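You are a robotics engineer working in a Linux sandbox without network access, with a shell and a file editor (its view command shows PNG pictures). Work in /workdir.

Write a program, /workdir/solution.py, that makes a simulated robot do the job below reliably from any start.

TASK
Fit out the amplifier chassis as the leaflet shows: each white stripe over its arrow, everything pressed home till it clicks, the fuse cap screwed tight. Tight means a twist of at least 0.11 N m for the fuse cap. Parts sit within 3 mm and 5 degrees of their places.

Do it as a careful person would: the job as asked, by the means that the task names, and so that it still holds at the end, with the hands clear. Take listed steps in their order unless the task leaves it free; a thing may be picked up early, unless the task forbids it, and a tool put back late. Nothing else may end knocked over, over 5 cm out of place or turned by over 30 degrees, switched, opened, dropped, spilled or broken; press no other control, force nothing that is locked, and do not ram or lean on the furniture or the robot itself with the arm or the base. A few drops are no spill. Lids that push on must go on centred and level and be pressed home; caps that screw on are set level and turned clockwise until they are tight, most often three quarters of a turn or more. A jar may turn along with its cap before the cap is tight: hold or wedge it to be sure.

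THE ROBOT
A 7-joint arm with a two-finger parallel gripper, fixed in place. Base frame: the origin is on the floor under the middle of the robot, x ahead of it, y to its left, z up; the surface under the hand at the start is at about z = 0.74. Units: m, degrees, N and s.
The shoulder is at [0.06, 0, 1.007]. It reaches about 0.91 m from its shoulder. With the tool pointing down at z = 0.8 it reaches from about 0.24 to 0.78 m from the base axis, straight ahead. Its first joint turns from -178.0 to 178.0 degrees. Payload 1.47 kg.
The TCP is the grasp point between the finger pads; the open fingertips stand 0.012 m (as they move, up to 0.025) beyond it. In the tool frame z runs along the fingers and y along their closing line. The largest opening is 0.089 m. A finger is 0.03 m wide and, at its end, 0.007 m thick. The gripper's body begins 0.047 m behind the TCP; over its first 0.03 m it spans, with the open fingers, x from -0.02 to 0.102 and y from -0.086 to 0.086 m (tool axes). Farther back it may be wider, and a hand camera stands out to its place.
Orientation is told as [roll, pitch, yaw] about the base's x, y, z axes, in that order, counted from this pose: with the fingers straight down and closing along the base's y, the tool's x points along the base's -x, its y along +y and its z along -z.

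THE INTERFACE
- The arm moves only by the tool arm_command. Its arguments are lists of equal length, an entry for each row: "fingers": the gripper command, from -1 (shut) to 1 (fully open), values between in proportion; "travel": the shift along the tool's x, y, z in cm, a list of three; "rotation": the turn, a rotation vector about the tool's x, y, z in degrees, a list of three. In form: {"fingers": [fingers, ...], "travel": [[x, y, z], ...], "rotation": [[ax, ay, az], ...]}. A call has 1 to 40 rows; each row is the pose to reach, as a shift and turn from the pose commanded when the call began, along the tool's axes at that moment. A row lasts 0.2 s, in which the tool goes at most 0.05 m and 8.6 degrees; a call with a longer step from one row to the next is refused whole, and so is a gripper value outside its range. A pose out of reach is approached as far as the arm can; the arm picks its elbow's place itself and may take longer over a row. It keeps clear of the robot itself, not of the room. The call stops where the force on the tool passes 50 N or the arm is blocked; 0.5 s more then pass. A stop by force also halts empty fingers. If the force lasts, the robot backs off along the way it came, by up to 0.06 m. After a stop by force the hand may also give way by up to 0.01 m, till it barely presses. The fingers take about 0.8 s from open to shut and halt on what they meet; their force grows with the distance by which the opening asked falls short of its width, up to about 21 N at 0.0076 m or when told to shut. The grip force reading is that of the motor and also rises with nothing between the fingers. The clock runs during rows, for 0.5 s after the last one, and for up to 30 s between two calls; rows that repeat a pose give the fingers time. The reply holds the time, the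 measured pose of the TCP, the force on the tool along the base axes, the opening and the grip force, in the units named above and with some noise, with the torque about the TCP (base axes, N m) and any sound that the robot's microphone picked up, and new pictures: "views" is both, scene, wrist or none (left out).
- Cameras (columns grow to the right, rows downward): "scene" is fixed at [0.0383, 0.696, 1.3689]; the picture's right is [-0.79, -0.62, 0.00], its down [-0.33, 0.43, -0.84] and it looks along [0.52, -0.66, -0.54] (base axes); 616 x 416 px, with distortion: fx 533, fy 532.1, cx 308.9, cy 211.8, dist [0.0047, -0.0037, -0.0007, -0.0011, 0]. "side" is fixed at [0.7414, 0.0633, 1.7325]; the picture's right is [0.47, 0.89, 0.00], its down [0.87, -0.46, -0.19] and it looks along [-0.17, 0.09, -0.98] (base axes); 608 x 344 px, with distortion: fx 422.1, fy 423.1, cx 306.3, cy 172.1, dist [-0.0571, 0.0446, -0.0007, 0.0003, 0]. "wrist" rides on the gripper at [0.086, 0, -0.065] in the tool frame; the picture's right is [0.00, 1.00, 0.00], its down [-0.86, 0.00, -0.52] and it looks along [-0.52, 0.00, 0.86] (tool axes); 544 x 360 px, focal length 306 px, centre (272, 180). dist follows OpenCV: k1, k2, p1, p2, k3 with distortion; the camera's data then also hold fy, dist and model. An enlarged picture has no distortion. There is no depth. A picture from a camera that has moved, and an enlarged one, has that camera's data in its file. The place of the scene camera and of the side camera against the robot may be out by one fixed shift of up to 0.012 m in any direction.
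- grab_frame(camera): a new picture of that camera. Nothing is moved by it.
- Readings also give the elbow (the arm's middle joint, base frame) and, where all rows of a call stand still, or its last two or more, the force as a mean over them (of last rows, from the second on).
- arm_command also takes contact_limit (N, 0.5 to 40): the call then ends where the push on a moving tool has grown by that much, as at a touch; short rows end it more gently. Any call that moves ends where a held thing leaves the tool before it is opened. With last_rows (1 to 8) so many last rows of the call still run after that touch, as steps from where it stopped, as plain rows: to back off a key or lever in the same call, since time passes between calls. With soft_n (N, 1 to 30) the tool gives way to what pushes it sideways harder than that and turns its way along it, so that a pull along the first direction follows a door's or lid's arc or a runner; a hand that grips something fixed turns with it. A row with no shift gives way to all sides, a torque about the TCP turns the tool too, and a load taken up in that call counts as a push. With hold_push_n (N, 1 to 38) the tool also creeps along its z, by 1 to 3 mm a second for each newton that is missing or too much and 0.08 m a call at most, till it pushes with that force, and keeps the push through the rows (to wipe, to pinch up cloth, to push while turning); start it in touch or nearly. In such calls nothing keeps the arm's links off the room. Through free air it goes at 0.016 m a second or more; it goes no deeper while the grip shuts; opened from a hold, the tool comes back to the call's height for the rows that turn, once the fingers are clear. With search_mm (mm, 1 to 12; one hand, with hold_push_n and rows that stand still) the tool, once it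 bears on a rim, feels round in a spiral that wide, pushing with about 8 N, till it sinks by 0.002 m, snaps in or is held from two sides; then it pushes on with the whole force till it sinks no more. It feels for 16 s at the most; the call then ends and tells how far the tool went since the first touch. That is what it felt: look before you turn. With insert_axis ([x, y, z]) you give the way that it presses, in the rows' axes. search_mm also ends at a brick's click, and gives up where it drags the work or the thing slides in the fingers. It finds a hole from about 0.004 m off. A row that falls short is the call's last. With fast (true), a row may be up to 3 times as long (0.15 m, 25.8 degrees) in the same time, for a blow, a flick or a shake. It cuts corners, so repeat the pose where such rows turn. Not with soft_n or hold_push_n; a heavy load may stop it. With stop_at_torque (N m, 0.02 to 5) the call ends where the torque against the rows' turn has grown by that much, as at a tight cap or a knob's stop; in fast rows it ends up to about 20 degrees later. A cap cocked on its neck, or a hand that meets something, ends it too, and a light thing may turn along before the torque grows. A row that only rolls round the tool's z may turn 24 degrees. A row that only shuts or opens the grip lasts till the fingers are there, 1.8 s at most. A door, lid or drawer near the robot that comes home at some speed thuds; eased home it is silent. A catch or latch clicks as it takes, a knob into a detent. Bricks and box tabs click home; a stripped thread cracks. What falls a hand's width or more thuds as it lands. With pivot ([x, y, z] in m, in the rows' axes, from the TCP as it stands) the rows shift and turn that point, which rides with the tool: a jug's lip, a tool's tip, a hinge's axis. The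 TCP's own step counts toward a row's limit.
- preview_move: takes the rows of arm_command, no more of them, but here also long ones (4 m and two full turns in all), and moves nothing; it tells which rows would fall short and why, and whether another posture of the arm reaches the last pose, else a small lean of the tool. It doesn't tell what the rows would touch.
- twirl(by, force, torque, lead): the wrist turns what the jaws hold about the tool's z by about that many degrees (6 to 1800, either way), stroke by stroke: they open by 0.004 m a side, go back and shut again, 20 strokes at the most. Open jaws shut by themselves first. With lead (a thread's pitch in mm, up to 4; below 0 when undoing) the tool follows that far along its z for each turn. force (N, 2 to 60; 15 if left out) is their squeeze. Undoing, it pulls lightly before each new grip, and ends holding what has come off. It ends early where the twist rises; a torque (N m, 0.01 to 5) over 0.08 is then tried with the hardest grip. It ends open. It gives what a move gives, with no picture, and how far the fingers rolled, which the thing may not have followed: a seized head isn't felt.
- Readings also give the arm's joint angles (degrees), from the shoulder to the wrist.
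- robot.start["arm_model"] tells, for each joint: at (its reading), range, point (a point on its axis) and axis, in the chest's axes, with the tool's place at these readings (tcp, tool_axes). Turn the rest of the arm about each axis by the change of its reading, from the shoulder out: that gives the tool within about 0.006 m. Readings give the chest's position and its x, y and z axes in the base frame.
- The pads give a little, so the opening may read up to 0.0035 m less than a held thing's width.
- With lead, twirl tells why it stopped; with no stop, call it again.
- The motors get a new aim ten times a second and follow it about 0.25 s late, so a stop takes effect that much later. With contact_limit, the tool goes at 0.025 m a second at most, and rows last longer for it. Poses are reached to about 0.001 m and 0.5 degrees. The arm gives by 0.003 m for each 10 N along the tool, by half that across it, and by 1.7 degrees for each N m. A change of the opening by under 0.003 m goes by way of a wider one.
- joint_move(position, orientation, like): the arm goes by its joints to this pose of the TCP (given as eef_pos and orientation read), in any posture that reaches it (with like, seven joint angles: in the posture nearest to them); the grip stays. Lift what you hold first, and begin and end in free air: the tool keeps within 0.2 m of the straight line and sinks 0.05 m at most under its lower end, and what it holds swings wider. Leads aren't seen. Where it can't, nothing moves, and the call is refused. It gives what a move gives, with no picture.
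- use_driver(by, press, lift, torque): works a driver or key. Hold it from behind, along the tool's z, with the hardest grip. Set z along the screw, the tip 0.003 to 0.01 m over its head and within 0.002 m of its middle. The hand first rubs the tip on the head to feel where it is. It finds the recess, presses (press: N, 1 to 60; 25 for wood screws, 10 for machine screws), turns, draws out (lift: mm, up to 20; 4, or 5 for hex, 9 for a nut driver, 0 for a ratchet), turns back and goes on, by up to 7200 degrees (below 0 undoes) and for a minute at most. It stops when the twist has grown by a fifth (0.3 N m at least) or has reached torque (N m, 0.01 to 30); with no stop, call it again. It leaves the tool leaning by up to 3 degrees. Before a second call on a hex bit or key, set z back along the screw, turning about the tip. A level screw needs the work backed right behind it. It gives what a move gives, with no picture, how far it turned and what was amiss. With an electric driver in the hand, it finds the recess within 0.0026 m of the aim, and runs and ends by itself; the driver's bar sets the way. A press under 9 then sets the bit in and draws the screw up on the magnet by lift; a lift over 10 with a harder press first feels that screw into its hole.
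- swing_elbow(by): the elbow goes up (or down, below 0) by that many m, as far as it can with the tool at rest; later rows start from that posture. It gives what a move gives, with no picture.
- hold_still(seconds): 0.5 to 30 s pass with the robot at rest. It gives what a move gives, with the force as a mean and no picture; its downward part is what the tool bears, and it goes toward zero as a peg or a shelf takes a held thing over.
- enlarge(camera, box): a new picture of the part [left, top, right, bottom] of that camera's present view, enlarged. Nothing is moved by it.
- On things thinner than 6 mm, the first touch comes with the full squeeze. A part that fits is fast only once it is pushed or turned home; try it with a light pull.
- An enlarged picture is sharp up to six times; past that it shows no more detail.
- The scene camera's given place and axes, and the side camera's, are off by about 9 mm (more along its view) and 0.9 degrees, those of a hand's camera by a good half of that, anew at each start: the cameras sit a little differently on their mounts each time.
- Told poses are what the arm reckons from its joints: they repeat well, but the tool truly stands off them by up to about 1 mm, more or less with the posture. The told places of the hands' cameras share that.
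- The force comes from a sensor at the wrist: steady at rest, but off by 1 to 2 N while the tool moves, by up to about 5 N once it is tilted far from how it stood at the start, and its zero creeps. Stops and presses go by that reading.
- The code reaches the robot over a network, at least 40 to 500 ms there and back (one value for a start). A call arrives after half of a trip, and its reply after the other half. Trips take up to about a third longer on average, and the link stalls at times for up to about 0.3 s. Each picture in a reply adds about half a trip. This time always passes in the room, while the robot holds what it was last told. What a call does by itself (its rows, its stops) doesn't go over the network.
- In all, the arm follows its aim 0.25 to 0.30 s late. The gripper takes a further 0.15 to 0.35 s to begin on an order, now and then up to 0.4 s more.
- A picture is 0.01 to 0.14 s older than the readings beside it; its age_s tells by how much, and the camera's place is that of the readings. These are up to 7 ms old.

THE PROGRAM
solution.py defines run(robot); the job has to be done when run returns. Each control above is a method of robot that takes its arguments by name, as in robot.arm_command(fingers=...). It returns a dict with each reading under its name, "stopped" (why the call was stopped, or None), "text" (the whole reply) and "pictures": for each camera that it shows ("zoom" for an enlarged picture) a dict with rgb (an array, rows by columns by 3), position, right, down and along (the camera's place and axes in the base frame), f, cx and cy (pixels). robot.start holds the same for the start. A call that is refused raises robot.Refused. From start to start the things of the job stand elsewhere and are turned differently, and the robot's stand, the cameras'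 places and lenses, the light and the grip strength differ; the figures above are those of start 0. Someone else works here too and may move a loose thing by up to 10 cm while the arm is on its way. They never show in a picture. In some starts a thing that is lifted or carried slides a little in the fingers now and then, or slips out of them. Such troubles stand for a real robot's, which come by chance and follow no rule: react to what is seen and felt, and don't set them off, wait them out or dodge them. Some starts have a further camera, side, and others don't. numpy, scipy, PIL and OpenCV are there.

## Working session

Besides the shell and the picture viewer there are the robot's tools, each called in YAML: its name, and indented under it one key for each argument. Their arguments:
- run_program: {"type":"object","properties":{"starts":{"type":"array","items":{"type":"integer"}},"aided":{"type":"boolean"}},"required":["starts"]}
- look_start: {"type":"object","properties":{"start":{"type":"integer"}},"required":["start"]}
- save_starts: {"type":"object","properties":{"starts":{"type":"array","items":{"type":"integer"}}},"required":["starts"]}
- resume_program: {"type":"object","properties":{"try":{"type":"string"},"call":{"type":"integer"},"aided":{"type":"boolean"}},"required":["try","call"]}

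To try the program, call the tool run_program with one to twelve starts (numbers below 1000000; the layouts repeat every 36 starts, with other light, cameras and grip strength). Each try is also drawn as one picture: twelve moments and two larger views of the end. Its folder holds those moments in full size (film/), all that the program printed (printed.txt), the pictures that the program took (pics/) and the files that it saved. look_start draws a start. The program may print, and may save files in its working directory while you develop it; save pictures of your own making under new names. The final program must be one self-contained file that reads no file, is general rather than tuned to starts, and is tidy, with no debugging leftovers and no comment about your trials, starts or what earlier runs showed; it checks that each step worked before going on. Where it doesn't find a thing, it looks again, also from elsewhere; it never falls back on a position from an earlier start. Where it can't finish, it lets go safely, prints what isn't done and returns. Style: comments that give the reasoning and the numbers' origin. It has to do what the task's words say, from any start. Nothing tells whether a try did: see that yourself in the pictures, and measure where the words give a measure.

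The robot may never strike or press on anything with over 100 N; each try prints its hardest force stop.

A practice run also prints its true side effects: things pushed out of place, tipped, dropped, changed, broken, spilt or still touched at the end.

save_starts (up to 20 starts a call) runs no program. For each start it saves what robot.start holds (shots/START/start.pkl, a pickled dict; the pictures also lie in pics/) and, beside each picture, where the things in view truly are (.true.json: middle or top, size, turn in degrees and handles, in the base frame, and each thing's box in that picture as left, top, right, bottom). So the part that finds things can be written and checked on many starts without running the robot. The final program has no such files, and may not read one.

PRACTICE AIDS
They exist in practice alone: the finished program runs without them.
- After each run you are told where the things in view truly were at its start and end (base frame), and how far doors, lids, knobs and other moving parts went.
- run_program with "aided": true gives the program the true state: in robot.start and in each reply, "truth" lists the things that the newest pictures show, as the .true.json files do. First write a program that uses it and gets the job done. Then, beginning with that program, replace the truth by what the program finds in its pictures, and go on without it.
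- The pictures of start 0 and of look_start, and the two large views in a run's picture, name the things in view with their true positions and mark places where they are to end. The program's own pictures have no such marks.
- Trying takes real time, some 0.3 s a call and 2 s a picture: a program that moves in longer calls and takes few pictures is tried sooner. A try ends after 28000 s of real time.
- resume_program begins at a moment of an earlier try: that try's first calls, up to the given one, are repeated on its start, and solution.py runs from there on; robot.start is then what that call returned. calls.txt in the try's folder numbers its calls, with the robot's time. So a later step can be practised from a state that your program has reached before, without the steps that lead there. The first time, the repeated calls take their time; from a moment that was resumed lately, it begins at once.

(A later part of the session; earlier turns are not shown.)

```bash
cd /workdir && ls && wc -l src/* && cat mk.sh && cat exp/dbg.py && cat exp/drop.py
```

```text
_x.py
ba.py
dev.py
exp
explib.py
lg
log.txt
mk.sh
mkback.py
mont.py
mp.py
ov.py
pics
px
runs
shots
showg.py
sol.py
solution.py
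src
st.py
start0
sub.py
t_bench.py
t_cal.py
t_col.py
t_dbg.py
t_fit.py
t_geo.py
t_grip.py
t_grip2.py
t_hard.py
t_map.py
t_plan.py
t_push.py
t_rel.py
t_s2.py
t_search.py
t_str.py
tmp
tools_montage.py
truth.py
   120 src/a_base.py
   157 src/b_model.py
   156 src/c_view.py
   241 src/d_part.py
    86 src/d_relief.py
   159 src/e_arm.py
   290 src/f_plan.py
   176 src/g_bench.py
   514 src/h_job.py
  1899 total
#!/bin/bash
# solution.py = all of src + optional experiment files
cd /workdir; cat src/*.py "$@" > /workdir/solution.py


# ======== debug wrapper (development only)
import pickle,time,traceback
np.set_printoptions(precision=1,suppress=True,linewidth=200)
_N={FUSE:'fuse',CAP:'fuse cap',CAPACITOR:'capacitor can',SHORT:'short valve',TALL:'tall valve',RECTIFIER:'rectifier valve',SHIELD:'valve shield'}
class _D: tool=None; maxfail=7; truth=[]; clock=0; n=0; pics=0; f=None; log=open('log.txt','w'); short=[]; last=None
_T0=time.time()
def L(*a):
    _D.log.write('%4d %4.0f p%d '%(_D.n,_D.clock,_D.pics)+('[%.0f %.0f] '%(time.time()-_T0,time.process_time()) if str(a[0]).startswith(('==','stock')) else '')+' '.join(str(x) for x in a)+'\n'); _D.log.flush()
class _Robot:
    def __init__(s,r): s.r=r; s.start=r.start; s.Refused=r.Refused
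    def __getattr__(s,name):
        def call(**k):
            res=getattr(s.r,name)(**k); _D.n+=1
            if res.get('pictures'):
                _D.pics+=1; _D.truth=res.get('truth') or []; _D.last=res
            _D.clock=res.get('clock',_D.clock)
            extra=[t for t in re.split(r' \| |\n',res['text']) if ':' not in t or t.startswith(('heard','stopped','strokes','fingers rolled')) or 'short' in t]
            extra=[t[:110] for t in extra if 'changed by as much' not in t]
            if name not in('grab_frame','enlarge') and (extra and extra!=['heard: snap'] or name!='arm_command'): L('  ',name,extra,res.get('joint angles'))
            return res
        return call
def err(kind,where,keyed=False):
    G=[t for t in _D.truth if t['name']==_N.get(kind) and 'centre' in t]
    if not G: return ''
    g=min(G,key=lambda t:norm(kind.middle(where)-t['centre']))
    s='err%s tilt %.1f/%s'%((kind.middle(where)-g['centre'])*1e3,tilt_of(where),g.get('tilt'))
    if g.get('tilt',0)>45: s+=' dir %.1f'%((bearing(where[:3,2])-g['yaw'])%180-90)
    elif keyed: s+=' stripe %.1f'%wrap(bearing(where[:3,0])-g['yaw']+90)
    return s
def _wrap(cls,name,after=None,before=None):
    old=getattr(cls,name)
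    def new(self,*a,**k):
        if before: before(self,*a,**k)
        try: r=old(self,*a,**k)
        except Setback as e:
            if not hasattr(e,'seen'): e.seen=1; L('!!',name,e); _D.short.append('%d:%s'%(_D.n,e))
            if len(_D.short)>_D.maxfail: raise SystemError('abort')
            raise
        if after: after(self,r,*a,**k)
        return r
    setattr(cls,name,new)
_ex=examine; _scores=[]; _fp=fit_part
def fit_part(views,kind,guess,*a):
    r=_fp(views,kind,guess,*a); _D.fit=(r[1],guess,r[0]); return r
def examine(views,kind,guess,doubt):
    r=_ex(views,kind,guess,doubt); _scores.append(r[0]); return r
def sc():
    s='sc '+' '.join('%.2f'%x for x in _scores[:2])+(' ..%.2f'%max(_scores[2:]) if len(_scores)>2 else ''); _scores.clear(); return s
def dump(f,name):
    b=f.bench
    pickle.dump(dict(chassis=b.chassis,stands=[(k is FUSE_STAND,w) for k,w in b.stands],parts=[(_N[p.kind],p.pose,p.aligned,p.pressed,p.fitted) for p in b.parts],clutter=b.clutter.astype(np.float32),clearings=b.clearings,mount=f.mount,balance=f.balance,held=b.parts.index(f.held) if f.held else None,grip=f.grip,pose=f.arm.pose),open(name,'wb'))
def _stock(b,r,views):
    _scores.clear(); L('stock',[(p.kind.name[:6],int(tilt_of(p.pose))) for p in b.parts if not p.fitted],'missing',[k.name for k in b.missing()],len(b.stands))
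_wrap(Bench,'take_stock',_stock)
def _do(f,step): dump(f,'state%d.pkl'%_D.n); L('== step',step[0].name)
_wrap(Fitter,'do',before=_do)
_wrap(Fitter,'locate',lambda f,r,p:L('locate',p.kind.name,sc(),err(p.kind,p.pose,p.kind.keyed),'aligned' if p.aligned else '',(p.middle*1e3).round()),lambda f,p:_scores.clear())
_wrap(Fitter,'approach',lambda f,r,p,h,o:L('approach share %.2f'%_D.fit[0],((_D.fit[2]-_D.fit[1])[:3,3]*1e3),err(p.kind,p.pose),'open %.0f'%((o-p.kind.width)*1e3),'miss',(f.arm.pose[:3,3]-(p.pose@h)[:3,3])*1e3,f.arm.joints),lambda f,*a:_scores.clear())
_wrap(Fitter,'pick',lambda f,r,*a:L('picked w %.1f'%(f.arm.width*1e3)))
def _g1(f,*a):
    h=f.held; L('held',err(h.kind,f.arm.pose@f.grip,h.kind.keyed and h.aligned))
_wrap(Fitter,'sight',before=_g1)
_wrap(Arm,'by_joints',lambda a,r,g:L('by_joints',r,a.joints))
_wrap(Fitter,'sight',lambda f,r,*a:L('sight',r*1e3,'%.2f'%_D.fit[0] if a[0].name=='hole' else ''))
def _f0(f,tool,place): _D.n0=_D.n; _D.tool=tool
_wrap(Arm,'move',lambda a,r,goal,*x,**k:k.get('contact_limit',12)!=12 and _D.tool is not None and L('    probe aim',(goal[:2,3]-_D.tool[:2,3])*1e3,'at',(a.pose[:3,3]-_D.tool[:3,3])*1e3,'F',a.force,'stop' if a.stopped else '','click' if a.clicked else ''))
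_wrap(Fitter,'withdraw',before=lambda *a:setattr(_D,'tool',None))
_wrap(Fitter,'feel_in',lambda f,r,tool,place:L('feel',place.name,r,'probes',(_D.n-_D.n0)/2),_f0)
_wrap(Planner,'best_move',lambda s,r,kind,picks,offers:L('plan',*(['%.1f pick %.1f lean %d'%(r[0],picks[1][r[1]],picks[3][r[1]]),r[2].name,(r[3][:3,3]*1e3).round()] if r[2] else ['NONE',len(picks[0])])))
_wrap(Fitter,'is_home',lambda f,r,p,seat:p.pressed and L('home',r,(inv(seat.pose)@p.pose)[:3,3]*1e3,'turn %.1f'%bearing((inv(seat.pose)@p.pose)[:3,0])))
_wrap(Planner,'best_nudge',lambda s,r,p,b:L('nudge %.1f'%r[0],*([] if r[1] is None else ['open %.0f by %.0f turn %.0f lean %.0f'%(r[2]*1e3,norm(r[3])*1e3,wrap(bearing(r[4][:3,2])-bearing(p.pose[:3,2])),180-tilt_of(r[1]))])))
_wrap(Fitter,'best_slide',lambda f,r,p:L('best_slide %.1f'%r[0],r[1],[o.kind.name for o in r[2]]))
def _sl(f,r,d):
    c=[t for t in _D.truth if t['name']=='amplifier chassis']; C=f.bench.chassis
    L('slid',d,(inv(f.origin)@C)[:3,3]*1e3,'yaw %.1f'%bearing((inv(f.origin)@C)[:3,0]),*(['err',(inv(pose((*c[0]['centre'][:2],TABLE))@spin(c[0]['yaw'])@pose((0,.009,0)))@C)[:2,3]*1e3,'%.1f'%wrap(bearing(C[:3,0])-c[0]['yaw'])] if c else []))
_wrap(Fitter,'slide',_sl)
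_wrap(Arm,'move',lambda a,r,goal,*x,**k:x==(0.07,) and L('  drag',a.pose[:3,3]*1e3,a.stopped or '',a.force))
for _n in ('nudge','go','put','carry','tighten','first_survey'): _wrap(Fitter,_n)
_rs=read_stripe
def read_stripe(view,kind,where):
    r=_rs(view,kind,where)
    if not hasattr(view,'said'): view.said=1; L('   stripe %.1f c%.2f facing %.0f'%(*r,bearing(apply(inv(where),view.eye))))
    return r
_run=run
def run(robot):
    global print
    print=lambda *a:None
    t0=time.process_time()
    try: _run(_Robot(robot))
    except SystemError: L('aborted')
    except Exception: L(traceback.format_exc()); _D.short.append(traceback.format_exc()[-300:])
    import builtins; builtins.print('calls',_D.n,'pics',_D.pics,'cpu %.0f'%(time.process_time()-t0),_D.short[:8])

# development only: let go of some parts on the way, to exercise the recovery
STEPS[2:]=[STEPS[3],STEPS[5]]
_todo=[FUSE,CAP,SHIELD]; _put=Fitter.put; _D.maxfail=14
def _drop(f,place,goal):
    k=f.held.kind
    if k in _todo:
        _todo.remove(k); mode=(int(f.origin[0,3]*1e2)+len(_todo))%3
        a=f.arm; g=raised(goal@inv(f.grip),place.hover)
        if mode:
            legs=f.planner().route(a.pose,g,np.vstack([hand_points(a.width),apply(f.grip,k.skin(.008))]),TABLE)
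            a.follow(legs[:1]+[legs[1][:(200,370)[mode-1]]])
        L('DROP',k.name,mode,(a.pose[:3,3]*1e3).round()); a.set_opening(k.width+.015); a.move(raised(a.pose,.06)); a.set_opening(0); f.check_grip()
    return _put(f,place,goal)
Fitter.put=_drop
def _tr(b,r,views): L('   believed',[(p.kind.name,int(tilt_of(p.pose)),(p.middle*1e3).round().tolist()) for p in b.parts if p.kind in (FUSE,CAP,SHIELD) and not p.fitted])
_wrap(Bench,'take_stock',_tr)
```

```bash
cd /workdir && cat src/a_base.py src/b_model.py
```

```text
import functools
import itertools
import re

import cv2
import numpy as np
from scipy import ndimage
from scipy.optimize import least_squares
from scipy.spatial import KDTree
from scipy.spatial.transform import Rotation

TABLE = 0.74
UP = np.array([0.0, 0.0, 1.0])


# ---------------------------------------------------------------- geometry

def unit(v):
    v = np.asarray(v, float)
    return v / np.maximum(np.linalg.norm(v, axis=-1, keepdims=True), 1e-12)


def pose(position=(0, 0, 0), turn=(0, 0, 0)):
    """A 4 x 4 pose, or a stack of them, from a position and a rotation vector in degrees."""
    position, turn = np.broadcast_arrays(np.array(position, float), np.array(turn, float))
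    T = np.tile(np.eye(4), turn.shape[:-1] + (1, 1))
    T[..., :3, :3] = Rotation.from_rotvec(np.radians(turn).reshape(-1, 3)).as_matrix().reshape(turn.shape + (3,))
    T[..., :3, 3] = position
    return T


def spin(degrees):
    return pose(turn=np.multiply.outer(degrees, UP))


def frame(origin, z, x=(0.8, 0.6, 0.01)):
    """The pose with this origin and z axis whose x axis is nearest to x."""
    z = unit(z)
    y = unit(np.cross(z, x))
    T = np.eye(4)
    T[:3] = np.c_[np.cross(y, z), y, z, origin]
    return T


def turn_of(T):
    return Rotation.from_matrix(T[..., :3, :3]).as_rotvec(degrees=True)


def apply(T, points):
    """The points as seen from outside the pose T; a stack of poses gives a stack of point sets."""
    points = np.asarray(points)
    if T.ndim == 2:
        return points @ T[:3, :3].T + T[:3, 3]
    return points @ T[:, :3, :3].transpose(0, 2, 1) + T[:, None, :3, 3]


def raised(T, height):
    return pose(np.multiply.outer(height, UP)) @ T


def heading(degrees):
    angle = np.radians(degrees)
    return np.stack([np.cos(angle), np.sin(angle), 0 * angle], -1)


def bearing(v):
    return np.degrees(np.arctan2(v[..., 1], v[..., 0]))


def tilt_of(T):
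    """The angle between a pose's z axis and straight up."""
    return np.degrees(np.arccos(np.clip(T[..., 2, 2], -1, 1)))


def wrap(degrees):
    return (degrees + 180) % 360 - 180


def circle(radius, z, count=32):
    return radius * heading(np.arange(count) * 360 / count) + z * UP


def corners(low, high):
    return np.array(list(itertools.product(*zip(low, high))))


def box_skin(box, step):
    """Points at most this far apart on all faces of a box, given by its low and high corner."""
    sides = [np.linspace(low, high, int((high - low) / step) + 2) for low, high in zip(*box)]
    points = np.stack(np.meshgrid(*sides), -1).reshape(-1, 3)
    return points[((points == box[0]) | (points == box[1])).any(1)]


def box_distance(where, box, points):
    local = apply(inv(where), points)
    return norm(local - np.clip(local, *box), axis=-1)


def lattice(half_x, half_y, step):
    """A level grid of points round the origin: rows along y, columns along x."""
    x, y = np.meshgrid(*(np.arange(-round(h / step), round(h / step) + 1) * step for h in (half_x, half_y)))
    return np.stack([x, y, 0 * x], -1)


def ramp(value, zero, one):
    return np.clip((value - zero) / (one - zero), 0, 1)


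def vertex(before, at, after):
    """Where the parabola through three neighbouring values peaks, in steps from the middle one."""
    return np.clip(0.5 * (before - after) / np.minimum(before - 2 * at + after, -1e-9), -0.5, 0.5)


def best_of(entries):
    """The entry whose first item is greatest."""
    return max(entries, key=lambda entry: entry[0])


inv = np.linalg.inv
norm = np.linalg.norm


# ---------------------------------------------------------------- the hand

# The hand camera in the tool frame: at the told place, looking 31 degrees in towards the fingers.
CAMERA = frame((0.086, 0, -0.065), (-0.5156, 0, 0.8568), (0, 1, 0))
FULL_OPENING = 0.089
PAD_HALF, PAD_BACK = 0.016, -0.017


def fingertip(opening):
    """How far the fingertips stand beyond the TCP; the fingers swing on links, so it varies."""
    return np.interp(opening, (0, 0.015, 0.032, 0.045, 0.06, 0.089), (0.0238, 0.025, 0.0246, 0.023, 0.0204, 0.0115))


def finger_boxes(opening):
    """Both fingers as boxes (low corner, high corner) in the tool frame: tip, shank and knuckle."""
    y, tip = opening / 2, fingertip(opening)
    one = [((-PAD_HALF, y, tip - 0.009), (PAD_HALF, y + 0.007, tip)),
           ((-PAD_HALF, y, tip - 0.042), (PAD_HALF, y + 0.0135, tip - 0.009)),
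           ((-PAD_HALF, y + 0.003, tip - 0.058), (PAD_HALF, y + 0.018, tip - 0.040))]
    return one + [((low[0], -high[1], low[2]), (high[0], -low[1], high[2])) for low, high in one]


def hand_points(opening):
    """Points all over the hand. All but the fingers is taken a few millimetres larger than it measures."""
    body = [((-0.027, -0.056, -0.075), (0.027, 0.056, -0.046)),  # the palm
            ((-0.040, -0.056, -0.160), (0.040, 0.056, -0.075)),
            ((-0.061, -0.030, -0.124), (-0.040, 0.030, -0.078)),  # the plug on its back
            ((0.067, -0.018, -0.103), (0.113, 0.018, -0.057)),  # the camera and its bracket
            ((0.040, -0.014, -0.135), (0.075, 0.014, -0.088))]
    wrist = ((-0.048, -0.048, -0.29), (0.048, 0.048, -0.16))
    # Each finger hangs on links that run out to a corner and from there back to the body.
    corner = [np.interp(opening, (0, 0.032, 0.06, 0.089), way) for way in ((0.06, 0.072, 0.082, 0.091),
                                                                          (-0.04, -0.046, -0.056, -0.068))]
    link = np.vstack([np.linspace((opening / 2 + 0.018, -0.022), corner, 8), np.linspace(corner, (0.06, -0.11), 6)])
    links = [[(x, side * y, z) for y, z in link] for x in (-0.013, 0, 0.013) for side in (-1, 1)]
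    return np.vstack([box_skin(box, 0.008) for box in finger_boxes(opening)] + [box_skin(box, 0.018) for box in body]
                     + [box_skin(wrist, 0.03)] + links)


# ---------------------------------------------------------------- the work

# The chassis frame: origin on the table under its middle, x to the right as seen from the knobs, y to the
# back. All sizes here were measured by triangulation with the hand camera. Every arrow points along -y.
SOCKET_TOP = 0.072
SOCKETS = np.array([(x, y, SOCKET_TOP) for x, y in
                    [(-0.058, 0.04), (-0.125, -0.04), (-0.06, -0.04), (0, -0.04), (0.06, -0.04), (0.12, -0.04)]])
HOLDER = np.array([-0.125, 0.04, 0.0775])
CHASSIS_BOXES = [((-0.16, -0.082, 0), (0.16, 0.078, 0.055)),  # the case
                 ((-0.092, -0.097, 0), (0.023, -0.082, 0.04)),  # its knobs
                 ((-0.006, 0.016, 0), (0.046, 0.072, 0.102)),  # the two transformers
                 ((0.072, 0.010, 0), (0.146, 0.075, 0.116))]
CHASSIS_BOXES += [((x - 0.016, y - 0.016, 0), (x + 0.016, y + 0.016, z)) for x, y, z in SOCKETS]
CHASSIS_BOXES += [(HOLDER * (1, 1, 0) - (0.009, 0.009, 0), HOLDER + (0.009, 0.009, 0))]

# The smaller transformer stands about over the centre of mass; its two covers, 54 mm apart, serve as a handle.
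HANDLE, HANDLE_WIDTH = np.array([0.02, 0.044, 0.074]), 0.055

# The frame of a wooden stand is in its top face, with y along it.
STAND_HALF, STAND_TOP = (0.027, 0.135), 0.018
STAND_BOX = ((-STAND_HALF[0], -STAND_HALF[1], -STAND_TOP), (*STAND_HALF, 0))


class Kind:
    """A kind of part. All are round about their z axis, with the origin at the foot.

    bands: from the foot up, each a colour and its outline as (height, radius) pairs in mm.
    top: the colour seen from above, and the radii (mm) of the flat circles there.
    grip: the stretch of heights (mm) that the pads may hold.
    stripe: a stretch of heights (mm) over which it bears a white stripe, which is then on its +x side.
    """

    def __init__(self, name, bands, top, grip, stripe=()):
        self.name, self.keyed, self.grip, self.stripe = name, bool(stripe), np.array(grip) / 1000, np.array(stripe) / 1000
        self.bands = [(colour, np.array(outline) / 1000) for colour, outline in bands]
        self.top, *self.discs = top[0], *(radius / 1000 for radius in top[1:])
        self.profile = np.vstack([outline for _, outline in self.bands])
        self.length, self.radius = self.profile.max(0)
        self.width = 2 * self.radius
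        # The edges that show in a picture are the silhouettes of these point sets.
        shapes = [outline[:2] if colour == "pins" else outline for colour, outline in self.bands]
        shapes += [[(self.length, radius)] for radius in self.discs]
        self.shapes = [np.vstack([circle(r, z, 48) for z, r in outline]) for outline in shapes]

    def radius_at(self, height):
        return np.interp(height, *self.profile.T, left=0, right=0)

    def middle(self, where):
        return apply(where, self.length / 2 * UP)

    def distance(self, where, points):
        """How far points are outside the cylinder round the part."""
        local = apply(inv(where), points)
        sideways, along = norm(local[..., :2], axis=-1) - self.radius, abs(local[..., 2] - self.length / 2) - self.length / 2
        return np.hypot(np.maximum(sideways, 0), np.maximum(along, 0))

    def skin(self, step):
        """Points about this far apart all over the part, ends included."""
        rings = [(z, self.radius_at(z)) for z in np.linspace(0, self.length, int(self.length / step) + 2)]
        rings += [(z, r) for z, end in self.profile[[0, -1]] for r in np.arange(0, end, step)]
        return np.vstack([circle(r, z, int(2 * np.pi * r / step) + 2) for z, r in rings])

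    def foot_height(self, tilt):
        """How high the foot is over a level surface on which the part rests at this tilt."""
        return (self.profile @ (-np.cos(np.radians(tilt)), np.sin(np.radians(tilt)))).max()


def valve(name, colour, length, radius):
    glass = [(31.5, radius), (length - 10, radius), (length - 6, radius - 1.3)]
    dome = [glass[-1], (length - 3, 0.7 * radius), (length - 1, 0.42 * radius), (length, 1)]
    bands = [PINS, (colour, BASE), ("glass", glass), ("mirror", dome)]
    return Kind(name, bands, ("dome",), (14, length - 9), (16, 28))


PINS = ("pins", [(0, 4), (3.9, 4), (4, 10), (13.5, 10)])
BASE, PIN_LENGTH = [(13.5, 16), (31.5, 16)], 0.0135
FUSE = Kind("fuse", [("mirror", [(0, 3.2), (6, 3.2)]), ("white", [(6, 3), (26, 3)]), ("mirror", [(26, 3.2), (32, 3.2)])],
            ("metal", 3.2), (20, 32))
CAP = Kind("fuse cap", [("shade", [(0, 12.5), (24.5, 12.5)])], ("slate", 12.5), (6, 24.5))
CAPACITOR = Kind("capacitor", [PINS, ("blue", BASE), ("blue", [(31.5, 17), (84, 17)])], ("metal", 15.2), (14, 83),
                 (36, 76))
SHORT = valve("short valve", "red", 71.3, 14.5)
TALL = valve("tall valve", "black", 93.3, 15)
RECTIFIER = valve("rectifier", "yellow", 83.3, 15)
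SHIELD = Kind("shield", [("mirror", [(0, 20.3), (77, 20.3)])], ("steel", 20, 8), (25, 77))


def fixture(name, box, holes, radius):
    """A box with round marks on it. It is fitted to pictures like a part that consists of its edges alone."""
    kind = Kind(name, [("wood", [(0, 11)])], ("wood",), (0, 0))
    kind.holes = np.array(holes)
    kind.shapes = [corners(*box), corners(*box)[1::2]] + list(circle(radius, 0, 48) + kind.holes[:, None])
    return kind


CHASSIS = fixture("chassis", CHASSIS_BOXES[0], SOCKETS, 0.016)
# One stand is divided into three places, the other into four, of which the last is a small hole for the fuse.
PLAIN_STAND = fixture("stand", STAND_BOX, np.outer((-0.09, 0, 0.09), (0, 1, 0)), 0.011)
FUSE_STAND = fixture("stand", STAND_BOX, np.outer((-0.1005, -0.0335, 0.0335), (0, 1, 0)), 0.011)
FUSE_IN_STAND = pose((0, 0.1005, -0.015))

# Colours as ranges of brightness, greenness and warmth (see tones) relative to the mat. They cover 95 % of what
# each surface was measured to show under warm, cool, bright and dim light.
COLOURS = {"red": ((-1.6, 0.7), (-2, -0.25), (0.5, 3)),
           "yellow": ((-1, 1.1), (0.12, 2), (0.85, 3)),
           "blue": ((-1, 0.8), (-0.4, -0.03), (-3, -0.4)),
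           "black": ((-2.5, 0.15), (-0.2, -0.075), (-0.05, 0.2)),
           "shade": ((-3, -0.7), (-0.2, 0.05), (-0.1, 0.3)),
           "slate": ((-0.8, 0.45), (-0.2, -0.085), (0, 0.12)),
           "glass": ((-0.05, 0.55), (-0.16, -0.065), (0.03, 0.25)),
           "dome": ((-0.9, 0.8), (-0.2, -0.1), (-0.4, 0.05)),
           "steel": ((0.3, 2), (-0.2, -0.07), (-0.3, 0.25)),
           "metal": ((-0.5, 2), (-0.2, -0.07), (-0.3, 0.3)),
           "white": ((0.4, 2), (-0.15, -0.06), (-0.1, 0.26)),
           "wood": ((-0.6, 1.2), (-0.07, 0.12), (0.42, 0.8)),
           "mat": ((-1.5, 0.4), (-0.035, 0.08), (-0.12, 0.12))}
```

```bash
cd /workdir && cat src/c_view.py src/d_part.py
```

```text
# ---------------------------------------------------------------- pictures

class View:
    """A picture with its camera. Pixels that show the robot's own fingers are marked unknown (NaN)."""

    def __init__(self, picture, mount=np.eye(4), balance=(0, 1), opening=None):
        self.told = np.eye(4)
        self.told[:3] = np.column_stack([picture[key] for key in ("right", "down", "along", "position")])
        self.pose = self.told @ mount
        self.focal = picture["f"]
        self.centre = np.array([picture["cx"], picture["cy"]]) - 0.5
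        self.rgb = picture["rgb"].astype(np.float32)
        # What lies below the floor is unknown too: the end of a part that is sunk in a hole.
        self.balance, self.tones, self.floor = balance, None, 0.0
        for low, high in [] if opening is None else finger_boxes(opening):
            # The allowance is for the camera's uncertain seat; the pads' inner faces get less of it.
            box = corners(np.subtract(low, (0.003, 0.0015, 0.003)), np.add(high, (0.003, 0.0015, 0.003)))
            self.hide(apply(self.told @ inv(CAMERA), box))

    def hide(self, points):
        """Marks all that lies behind a convex body as unknown."""
        mask = np.zeros(self.rgb.shape[:2], np.uint8)
        cv2.fillConvexPoly(mask, cv2.convexHull(self.project(points).round().astype(np.int32)), 1)
        self.rgb[mask > 0], self.tones = np.nan, None

    @property
    def eye(self):
        return self.pose[:3, 3]

    def project(self, points):
        local = (points - self.eye) @ self.pose[:3, :3]
        return self.centre + self.focal * local[..., :2] / np.maximum(local[..., 2:], 0.01)

    def rays(self, pixels):
        """The rays through these pixels, each of unit depth."""
        flat = (pixels - self.centre) / self.focal
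        return flat @ self.pose[:3, :2].T + self.pose[:3, 2]

    def at(self, points, image=None):
        """What the picture, or a layer made from it, shows at these points of the room."""
        return sample(self.rgb if image is None else image, np.where(points[..., 2:] > self.floor, self.project(points), -9))

    def sees(self, point, margin=0.0):
        return np.isfinite(self.at(point + circle(margin, 0, 6))).all()


def sample(image, pixels):
    flat = np.clip(pixels.reshape(-1, 2), -9, 9000).astype(np.float32)
    # OpenCV takes no more than 32767 places in a row, so they are folded into rows of 1024.
    folded = np.resize(flat, (len(flat) // 1024 + 1, 1024, 2))
    values = cv2.remap(image, folded, None, cv2.INTER_LINEAR, borderValue=(np.nan,) * 4)
    return values.reshape((-1,) + image.shape[2:])[:len(flat)].reshape(pixels.shape[:-1] + image.shape[2:])


def known_mean(values, weights=1.0, axis=0, doubt=1e-6):
    """The weighted mean of the known values; doubt is the weight of an extra zero."""
    weights = np.isfinite(values) * weights
    return (np.nan_to_num(values) * weights).sum(axis) / (weights.sum(axis) + doubt)


def peaks(score, apart, count):
    """Rows and columns of the highest local maxima."""
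    top = np.argwhere((score == ndimage.maximum_filter(score, apart)) & (score > 0))
    return top[np.argsort(-score[tuple(top.T)])[:count]]


# ---------------------------------------------------------------- the chassis

def socket_face(points):
    """Brightness of a socket's top, in its own frame: eight pin holes and the keyed middle hole on white."""
    def outside(centre, radius):
        return ramp(norm(points[..., :2] - centre[:2], axis=-1), radius - 0.0004, radius + 0.0004)

    face = outside(np.zeros(2), 0.0043) * outside(np.array([0, -0.0042]), 0.0013)
    for pin in 0.0087 * heading(22.5 + 45 * np.arange(8)):
        face = face * outside(pin, 0.0014)
    return face.astype(np.float32)


def spot_chassis(view):
    """The chassis pose that best explains a picture's white discs, and how well (0 to 1).

    The picture is laid flat at the height of the sockets, so only the true chassis has their pattern at
    its true size; the drawings on the leaflet do not.
    """
    step = 0.003
    grid = lattice(0.6, 0.9, step) + (0.4, 0, TABLE + SOCKET_TOP)
    light = np.log(view.at(grid).mean(-1) + 10)
    radius = norm(lattice(0.027, 0.027, step), axis=-1)

    def ring(inner, outer):
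        kernel = ((radius >= inner) & (radius <= outer)).astype(np.float32)
        blind = cv2.filter2D(np.isnan(light).astype(np.float32), -1, kernel) > 0.5
        return np.where(blind, np.nan, cv2.filter2D(np.nan_to_num(light), -1, kernel / kernel.sum()))

    face = ring(0.006, 0.015)
    disc = np.nan_to_num(ramp(face - ring(0.020, 0.027), 0.1, 0.55) * ramp(face - ring(0, 0.0035), -0.1, 0.1))
    disc = cv2.dilate(disc.astype(np.float32), np.ones((2, 2))) * 0.5 + disc * 0.5
    found = grid[tuple(peaks(disc, 7, 40).T)]
    best = (0.0, np.eye(4))
    # Any two discs may be any two sockets; the other four then say whether that is so.
    for a, b in itertools.permutations(found, 2):
        for p, q in itertools.combinations(SOCKETS, 2):
            if abs(norm(b - a) - norm(q - p)) < 0.008:
                guess = pose((a + b) / 2) @ spin(bearing(b - a) - bearing(q - p)) @ pose(-(p + q) / 2)
                score = known_mean(sample(disc, (apply(guess, SOCKETS) - grid[0, 0])[:, :2] / step), doubt=0.01)
                best = best_of([best, (score, guess)])
    return best


def sight_socket(view, socket, reach):
    """The pixel at which an empty socket's middle is seen, within reach of its expected pose; or None."""
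    step, half = 0.0004, 0.0128
    patch = view.at(apply(socket, lattice(half + reach, half + reach, step))).mean(-1)
    if np.isnan(patch).mean() > 0.2:
        return None
    inner = lattice(half, half, step)
    mask = (norm(inner, axis=-1) < half + 0.002).astype(np.float32)
    fit = np.nan_to_num(cv2.matchTemplate(np.nan_to_num(patch), socket_face(inner), cv2.TM_CCOEFF_NORMED, mask=mask),
                        posinf=0, neginf=0)
    i, j = np.unravel_index(fit.argmax(), fit.shape)
    if fit[i, j] < 0.65 or not 0 < min(i, j) <= max(i, j) < len(fit) - 1:
        return None
    shift = np.array([j + vertex(*fit[i, j - 1:j + 2]), i + vertex(*fit[i - 1:i + 2, j])]) - len(fit) // 2
    return view.project(apply(socket, np.r_[shift * step, 0]))


def calibrate(views, chassis):
    """The chassis pose and the hand camera's true seat, from the sockets as seen from several sides.

    Returns them with the number of sightings that agree to half a millimetre.
    """
    mount, agreed = np.eye(4), 0
    for reach in (0.016, 0.003):
        seen = [(view, socket, sight_socket(view, chassis @ pose(socket), reach))
                for view in views for socket in SOCKETS]
        seen = [entry for entry in seen if entry[2] is not None]
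        if len(seen) < 8:
            break

        def misfit(x):
            for view in views:
                view.pose = view.told @ pose(x[3:6] / 1000, x[6:])
            moved = chassis @ pose((*x[:2] / 1000, 0), x[2] * UP)
            errors = [(view.project(apply(moved, socket)) - pixel) / view.focal * norm(view.eye - moved[:3, 3])
                      for view, socket, pixel in seen]
            # In mm. Weak ties keep the camera's seat near what is told of it.
            return np.r_[np.ravel(errors) * 1000, x[3:6] * 0.02, x[6:] * 0.1]

        fit = least_squares(misfit, np.r_[np.zeros(3), mount[:3, 3] * 1000, turn_of(mount)], loss="soft_l1", f_scale=0.3)
        agreed = int((norm(misfit(fit.x)[:-6].reshape(-1, 2), axis=1) < 0.5).sum())
        chassis = chassis @ pose((*fit.x[:2] / 1000, 0), fit.x[2] * UP)
        mount = pose(fit.x[3:6] / 1000, fit.x[6:])
    return chassis, mount, agreed


# ---------------------------------------------------------------- finding parts

def tones(view):
    """Brightness, greenness and warmth of each pixel, as logarithms, so that shade changes only the first."""
    if view.tones is None:
        red, green, blue = np.log(view.rgb + 6).transpose(2, 0, 1)
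        plain = np.dstack([cv2.GaussianBlur((red + green + blue) / 3, (3, 3), 0.6),
                           cv2.GaussianBlur(green - (red + blue) / 2, (5, 5), 1.0),
                           cv2.GaussianBlur(red - blue, (5, 5), 1.0)])
        view.tones = ((plain - view.balance[0]) * view.balance[1]).astype(np.float32)
    return view.tones


def outline(view, kind, where, spacing):
    """Points along the part's visible edges, in its own frame, with their normals in the picture."""
    points, normals = [], []
    scale = view.focal / norm(view.eye - kind.middle(where))
    for shape in kind.shapes:
        pixels = view.project(apply(where, shape))
        loop = cv2.convexHull(pixels.astype(np.float32), returnPoints=False)[:, 0]
        loop = np.r_[loop, loop[0]]
        sides = np.diff(pixels[loop], axis=0)
        way = np.r_[0, np.cumsum(norm(sides, axis=1))]
        stops = np.arange(0, way[-1], spacing * scale)
        points.append(np.column_stack([np.interp(stops, way, column) for column in shape[loop].T]))
        normals.append(unit(sides[np.searchsorted(way, stops, "right") - 1] @ [[0, -1], [1, 0]]))
    points, normals = np.vstack(points), np.vstack(normals)
    # An edge is hidden where the line from it to the camera runs through the part itself.
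    sight = points + np.multiply.outer(np.geomspace(0.001, 0.08, 14), unit(apply(inv(where), view.eye) - points))
    hidden = (norm(sight[..., :2], axis=-1) < kind.radius_at(sight[..., 2]) - 0.0005).any(0)
    return points[~hidden], normals[~hidden]


def nearest_edges(view, points, normals, reach):
    """For each point of the room: the nearest clear edge along its normal, and how clear it is (0 to 1, or NaN)."""
    pixels = view.project(points)
    span = max(reach * view.focal / norm(view.eye - points.mean(0)), 2.0)
    offsets = np.linspace(-span, span, 2 * int(min(span, 10)) + 5)
    line = pixels[:, None] + offsets[:, None] * normals[:, None]
    across, along = normals[:, None] * max(0.8, span / 10), normals[:, None] @ [[0, -1], [1, 0]]
    change = sum(sample(tones(view), line + across + k * along) - sample(tones(view), line - across + k * along)
                 for k in (-1.5, 0, 1.5)) / 3
    # Hue counts for more than brightness, since shadows have edges too.
    contrast = norm(change * (1, 3, 1), axis=-1)
    seen = np.isfinite(contrast[:, len(offsets) // 2]) & (points[:, 2] > view.floor)
    contrast = np.nan_to_num(contrast, nan=9.0)
    before, at, after = contrast[:, :-2], contrast[:, 1:-1], contrast[:, 2:]
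    clear = np.where((at >= before) & (at > after) & (at < 9), at**2 / (at**2 + 0.12**2), 0)
    best = (clear * np.exp(-0.7 * (offsets[1:-1] / span)**2)).argmax(1)
    pick = np.arange(len(points)), best
    shift = offsets[best + 1] + vertex(before[pick], at[pick], after[pick]) * (offsets[1] - offsets[0])
    return pixels + shift[:, None] * normals, np.where(seen, clear[pick], np.nan)


def fit_part(views, kind, guess, doubt, reaches=(6, 4, 3, 2, 1.5, 1)):
    """Pulls the part's outline onto the edges in the pictures. Returns the pose and the share of outline found.

    doubt: how far the guess may be off along its x, y, z (mm) and about them (degrees).
    reaches: how far to look for edges in each round (mm); for a thin part, less.
    """
    centre = pose(kind.length / 2 * UP)

    def placed(x):
        return guess @ centre @ pose(x[..., :3] / 1000, x[..., 3:]) @ inv(centre)

    x, share = np.zeros(6), 0.0
    for reach in np.multiply(reaches, min(1, kind.radius / 0.006)) if views else ():
        nudged = placed(x + np.eye(7, 6, -1) * 0.1)
        slopes, errors, clear, grain = [], [], [], []
        for view in views:
            points, normals = outline(view, kind, nudged[0], min(0.0025, kind.radius / 3))
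            room = apply(nudged, points)
            edges, strength = nearest_edges(view, room[0], normals, reach / 1000)
            millimetres = norm(view.eye - room[0], axis=1) / view.focal * 1000
            gaps = ((edges - view.project(room)) * normals).sum(-1) * millimetres
            slopes.append((gaps[0] - gaps[1:]).T / 0.1)
            errors.append(gaps[0])
            clear.append(strength)
            grain.append(0.25 + 0.6 * millimetres)
        slopes, errors, clear, grain = map(np.concatenate, (slopes, errors, clear, grain))
        step = np.zeros(6)
        for _ in range(5):
            # Neighbouring points share their errors, so each counts as if it were good to 2 mm only.
            weights = np.nan_to_num(clear) / (1 + ((errors - slopes @ step) / (0.4 * grain + reach / 5))**2) / 2**2
            prior = 1 / np.square(doubt)
            step = np.linalg.solve(slopes.T * weights @ slopes + np.diag(prior), slopes.T * weights @ errors - prior * x)
        x = x + step
        share = known_mean(clear * ramp(abs(errors - slopes @ step) / grain, 1.7, 0.8), doubt=5)
    return placed(x), float(share)


def colour_balance(views, chassis):
    """The offset and gain that make tones the same in any light.

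    Afterwards the green mat, which is most of what lies round the chassis, has no greenness and no warmth,
    the white sockets have a brightness of 1, and the black transformers a greenness of -0.11.
    """
    def shown(points):
        values = np.vstack([view.at(apply(chassis, points).reshape(-1, 3), tones(view)) for view in views])
        return values[np.isfinite(values).all(1)]

    around = shown(lattice(0.24, 0.2, 0.01))
    mat = np.median(around, 0)
    for spread in (4, 2, 1, 1):
        mat = np.median(around[norm((around - mat) / (0.3, 0.04, 0.08), axis=1) < spread], 0)
    white = np.median(shown(SOCKETS[:, None] + circle(0.0135, 0, 8)), 0)
    tops = [lattice(0.015, 0.006, 0.003) + (np.add(low, high) / 2 + high[2] / 2 * UP) for low, high in CHASSIS_BOXES[2:4]]
    black = np.median(shown(np.array(tops)), 0)
    return np.array([(white[0] - 1, mat[1], mat[2]), (1, 0.11 / np.clip(mat[1] - black[1], 0.05, 0.16), 1)])


def is_colour(values, colour):
    """How well tones fit a colour (0 to 1; NaN where unknown)."""
    low, high = np.array(COLOURS[colour], np.float32).T
    beyond = np.maximum(low - values, values - high) / np.float32((0.3, 0.05, 0.15))
    return np.clip(1 - beyond, 0, 1).prod(-1)


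def colour_map(views, places, colour):
    """How much of this colour the pictures agree on at these places; steep lines of sight count most."""
    shown = [is_colour(view.at(places, tones(view)), colour) for view in views]
    steep = [unit(view.eye - places)[..., 2]**8 for view in views]
    return known_mean(np.array(shown), np.array(steep), doubt=0.05).astype(np.float32)


def likeness(views, kind, feet, axes):
    """For each of many poses: how well the part's colours show there, and stop at its edges (0 to 1)."""
    sides = [(colour, outline) for colour, outline in kind.bands if colour in COLOURS]
    shown, weights = [], []
    for view in views:
        sight = unit(view.eye - feet - axes * kind.length / 2)
        end_on = (sight * axes).sum(-1)
        facing = unit(sight - end_on[:, None] * axes)
        across = np.cross(axes, facing)

        def share(colour, spots):
            points = [feet + z * axes + x * facing + y * across for z, x, y in spots]
            return is_colour(view.at(np.array(points), tones(view)), colour).mean(0)

        scores, areas = [], []
        for colour, outline in sides:
            (low, radius), high = outline[0], outline[-1, 0]
            heights = np.linspace(low, high, 9)[[1, 4, 7]]
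            inside = share(colour, [(z, 0.75 * radius, y * radius) for z in heights for y in (-0.65, 0.65)])
            outside = share(colour, [(z, 0, y * radius) for z in heights[::2] for y in (-1.35, 1.35)])
            scores.append(inside * (1 - 0.6 * outside))
            # A band seen nearly end on is a sliver or hidden; black is hard to tell in a part's own shade.
            areas.append(ramp(abs(end_on), 0.98, 0.6 if colour == "black" else 0.85))
        # A second circle on top is a hole, which shows another colour.
        rim = circle(kind.radius, kind.length if kind.discs else kind.length - 0.005, 8)[:, [2, 0, 1]]
        inside = share(kind.top, rim * (1, 0.68, 0.68))
        outside = share(kind.top, rim[2:7] * (1, 1.35, 1.35))
        if len(kind.discs) > 1:
            outside = np.maximum(outside, share(kind.top, rim[:1] * (1, 0, 0)))
        shown.append(scores + [inside * (1 - 0.6 * outside)])
        weights.append(areas + [ramp(end_on, 0.5, 0.9)])
    shown, weights = np.array(shown), np.array(weights)
    # Every feature that can be seen has to be there: a geometric mean.
    evidence = np.minimum((weights * np.isfinite(shown)).sum(0), 1.5)
    return np.exp(known_mean(np.log(known_mean(shown, weights) + 0.03), evidence)) * ramp(evidence.sum(0), 0, 1)


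def views_of(views, point, count):
    """Pictures that show a point from nearby and from sides as different as may be."""
    near = [view for view in views if view.sees(point, 0.035)] or [view for view in views if view.sees(point)]
    near = sorted(near, key=lambda view: norm(view.eye - point))[:2 * count]
    picked = near[:1]
    while len(picked) < min(count, len(near)):
        picked.append(max(near, key=lambda view: min(norm(view.eye - other.eye) for other in picked)))
    return picked


def pose_doubt(tilt):
    """How far a resting part may be from a first guess; its frame has x up if it lies, z up if it stands."""
    return (4, 4, 3, 3, 3, 0.01) if tilt < 5 else (3, 4, 4, 12, 4, 0.01) if abs(tilt - 90) < 5 else (6, 6, 6, 12, 12, 0.01)


def search(views, kind, region, rests, allowed):
    """Likely poses of a part, as (score, pose).

    region: a level grid of places. rests: the (tilt, surface height) pairs to try. allowed: a test of a point.
    Patches of the part's colours give places; colours give the direction; edges give the pose and the verdict.
    """
    step = norm(region[0, 1] - region[0, 0])
    guesses = []
    for tilt, surface in rests:
        upright = tilt % 180 == 0
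        marks = [(colour, outline[:, 0].mean()) for colour, outline in kind.bands if colour in COLOURS]
        marks = [(kind.top, kind.length - 0.002)] + marks[:1] if upright else marks[-2:]
        lean = np.radians(tilt)
        axes = heading(np.arange(0, 1 if upright else 360, 12)) * np.sin(lean) + UP * np.cos(lean)
        shifts = lattice(0.4 * kind.radius, 0.4 * kind.radius, kind.radius * (0.1 if upright else 0.2)).reshape(-1, 1, 3)
        for colour, height in marks:
            places = region + (surface + kind.foot_height(tilt) + height * np.cos(lean)) * UP
            patch = colour_map(views, places, colour)
            patch = (cv2.GaussianBlur(patch, None, 0.5 * kind.radius / step)
                     - 0.8 * cv2.GaussianBlur(patch, None, 1.3 * kind.radius / step))
            for place in list(filter(allowed, places[tuple(peaks(patch - 0.02, 5, 300).T)]))[:25]:
                near = views_of(views, place, 6)
                feet = (place + shifts - height * axes).reshape(-1, 3)
                tried = np.tile(axes, (len(shifts), 1))
                if near:
                    score = likeness(near, kind, feet, tried)
                    guesses.append((score.max(), frame(feet[score.argmax()], tried[score.argmax()], (0.01, 0, 1)), tilt))
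    found = []
    for score, guess, tilt in sorted(guesses, key=lambda entry: -entry[0]):
        if score > 0.2 and len(found) < 20 and all(norm(guess[:3, 3] - where[:3, 3]) > 0.003 for _, where in found):
            near = views_of(views, kind.middle(guess), 6)
            # A second round lets a fit that has started off badly go on from where it got to.
            found.append(examine(near, kind, examine(near, kind, guess, pose_doubt(tilt))[1], pose_doubt(tilt)))
    return found


def examine(views, kind, guess, doubt):
    """Fits a part to pictures, and scores the outcome by edges and colours together (0 to 1)."""
    if not views:
        return 0.0, guess
    where, edges = fit_part(views, kind, guess, doubt)
    return edges * np.sqrt(likeness(views, kind, where[None, :3, 3], where[None, :3, 2])[0]), where


def read_stripe(view, kind, where):
    """The angle about the part's axis at which its stripe shows, and how clearly (0 for not at all)."""
    # Centring the part on its outline in this very picture keeps the camera's errors out of the angle.
    where, _ = fit_part([view], kind, where, (1, 1, 0.5, 0.5, 0.5, 0.01), (1.5, 1))
    eye = apply(inv(where), view.eye) - kind.stripe.mean() * UP
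    # The stripe is 3 mm (10 degrees) wide and stands 0.8 mm proud; it is read at half that height.
    angles = bearing(eye) + np.arange(-80, 80.1, 0.5)
    places = (kind.radius + 0.0004) * heading(angles) + np.multiply.outer(np.linspace(*kind.stripe, 9), UP)[:, None]
    white = np.log(view.at(apply(where, places)).min(-1) + 10)
    white = np.median(ndimage.uniform_filter1d(np.nan_to_num(white, nan=9), 5), 0)
    # Unlike a highlight, it has a sharp edge on both sides.
    rise, fall = white[16:-16] - white[:-32], white[16:-16] - white[32:]
    ridge = np.minimum(rise, fall) * (white[16:-16] < 6)
    middle = ridge.argmax()
    around = slice(middle, middle + 33)
    level = np.clip((white[around] - max(white[middle], white[middle + 32])) / max(ridge[middle], 0.01), 0.3, 0.7) - 0.3
    angle = (angles[around] * level).sum() / (level.sum() + 1e-9)
    return angle, ridge[middle] * ramp(norm(eye[:2]) / norm(eye), 0.1, 0.3)
```

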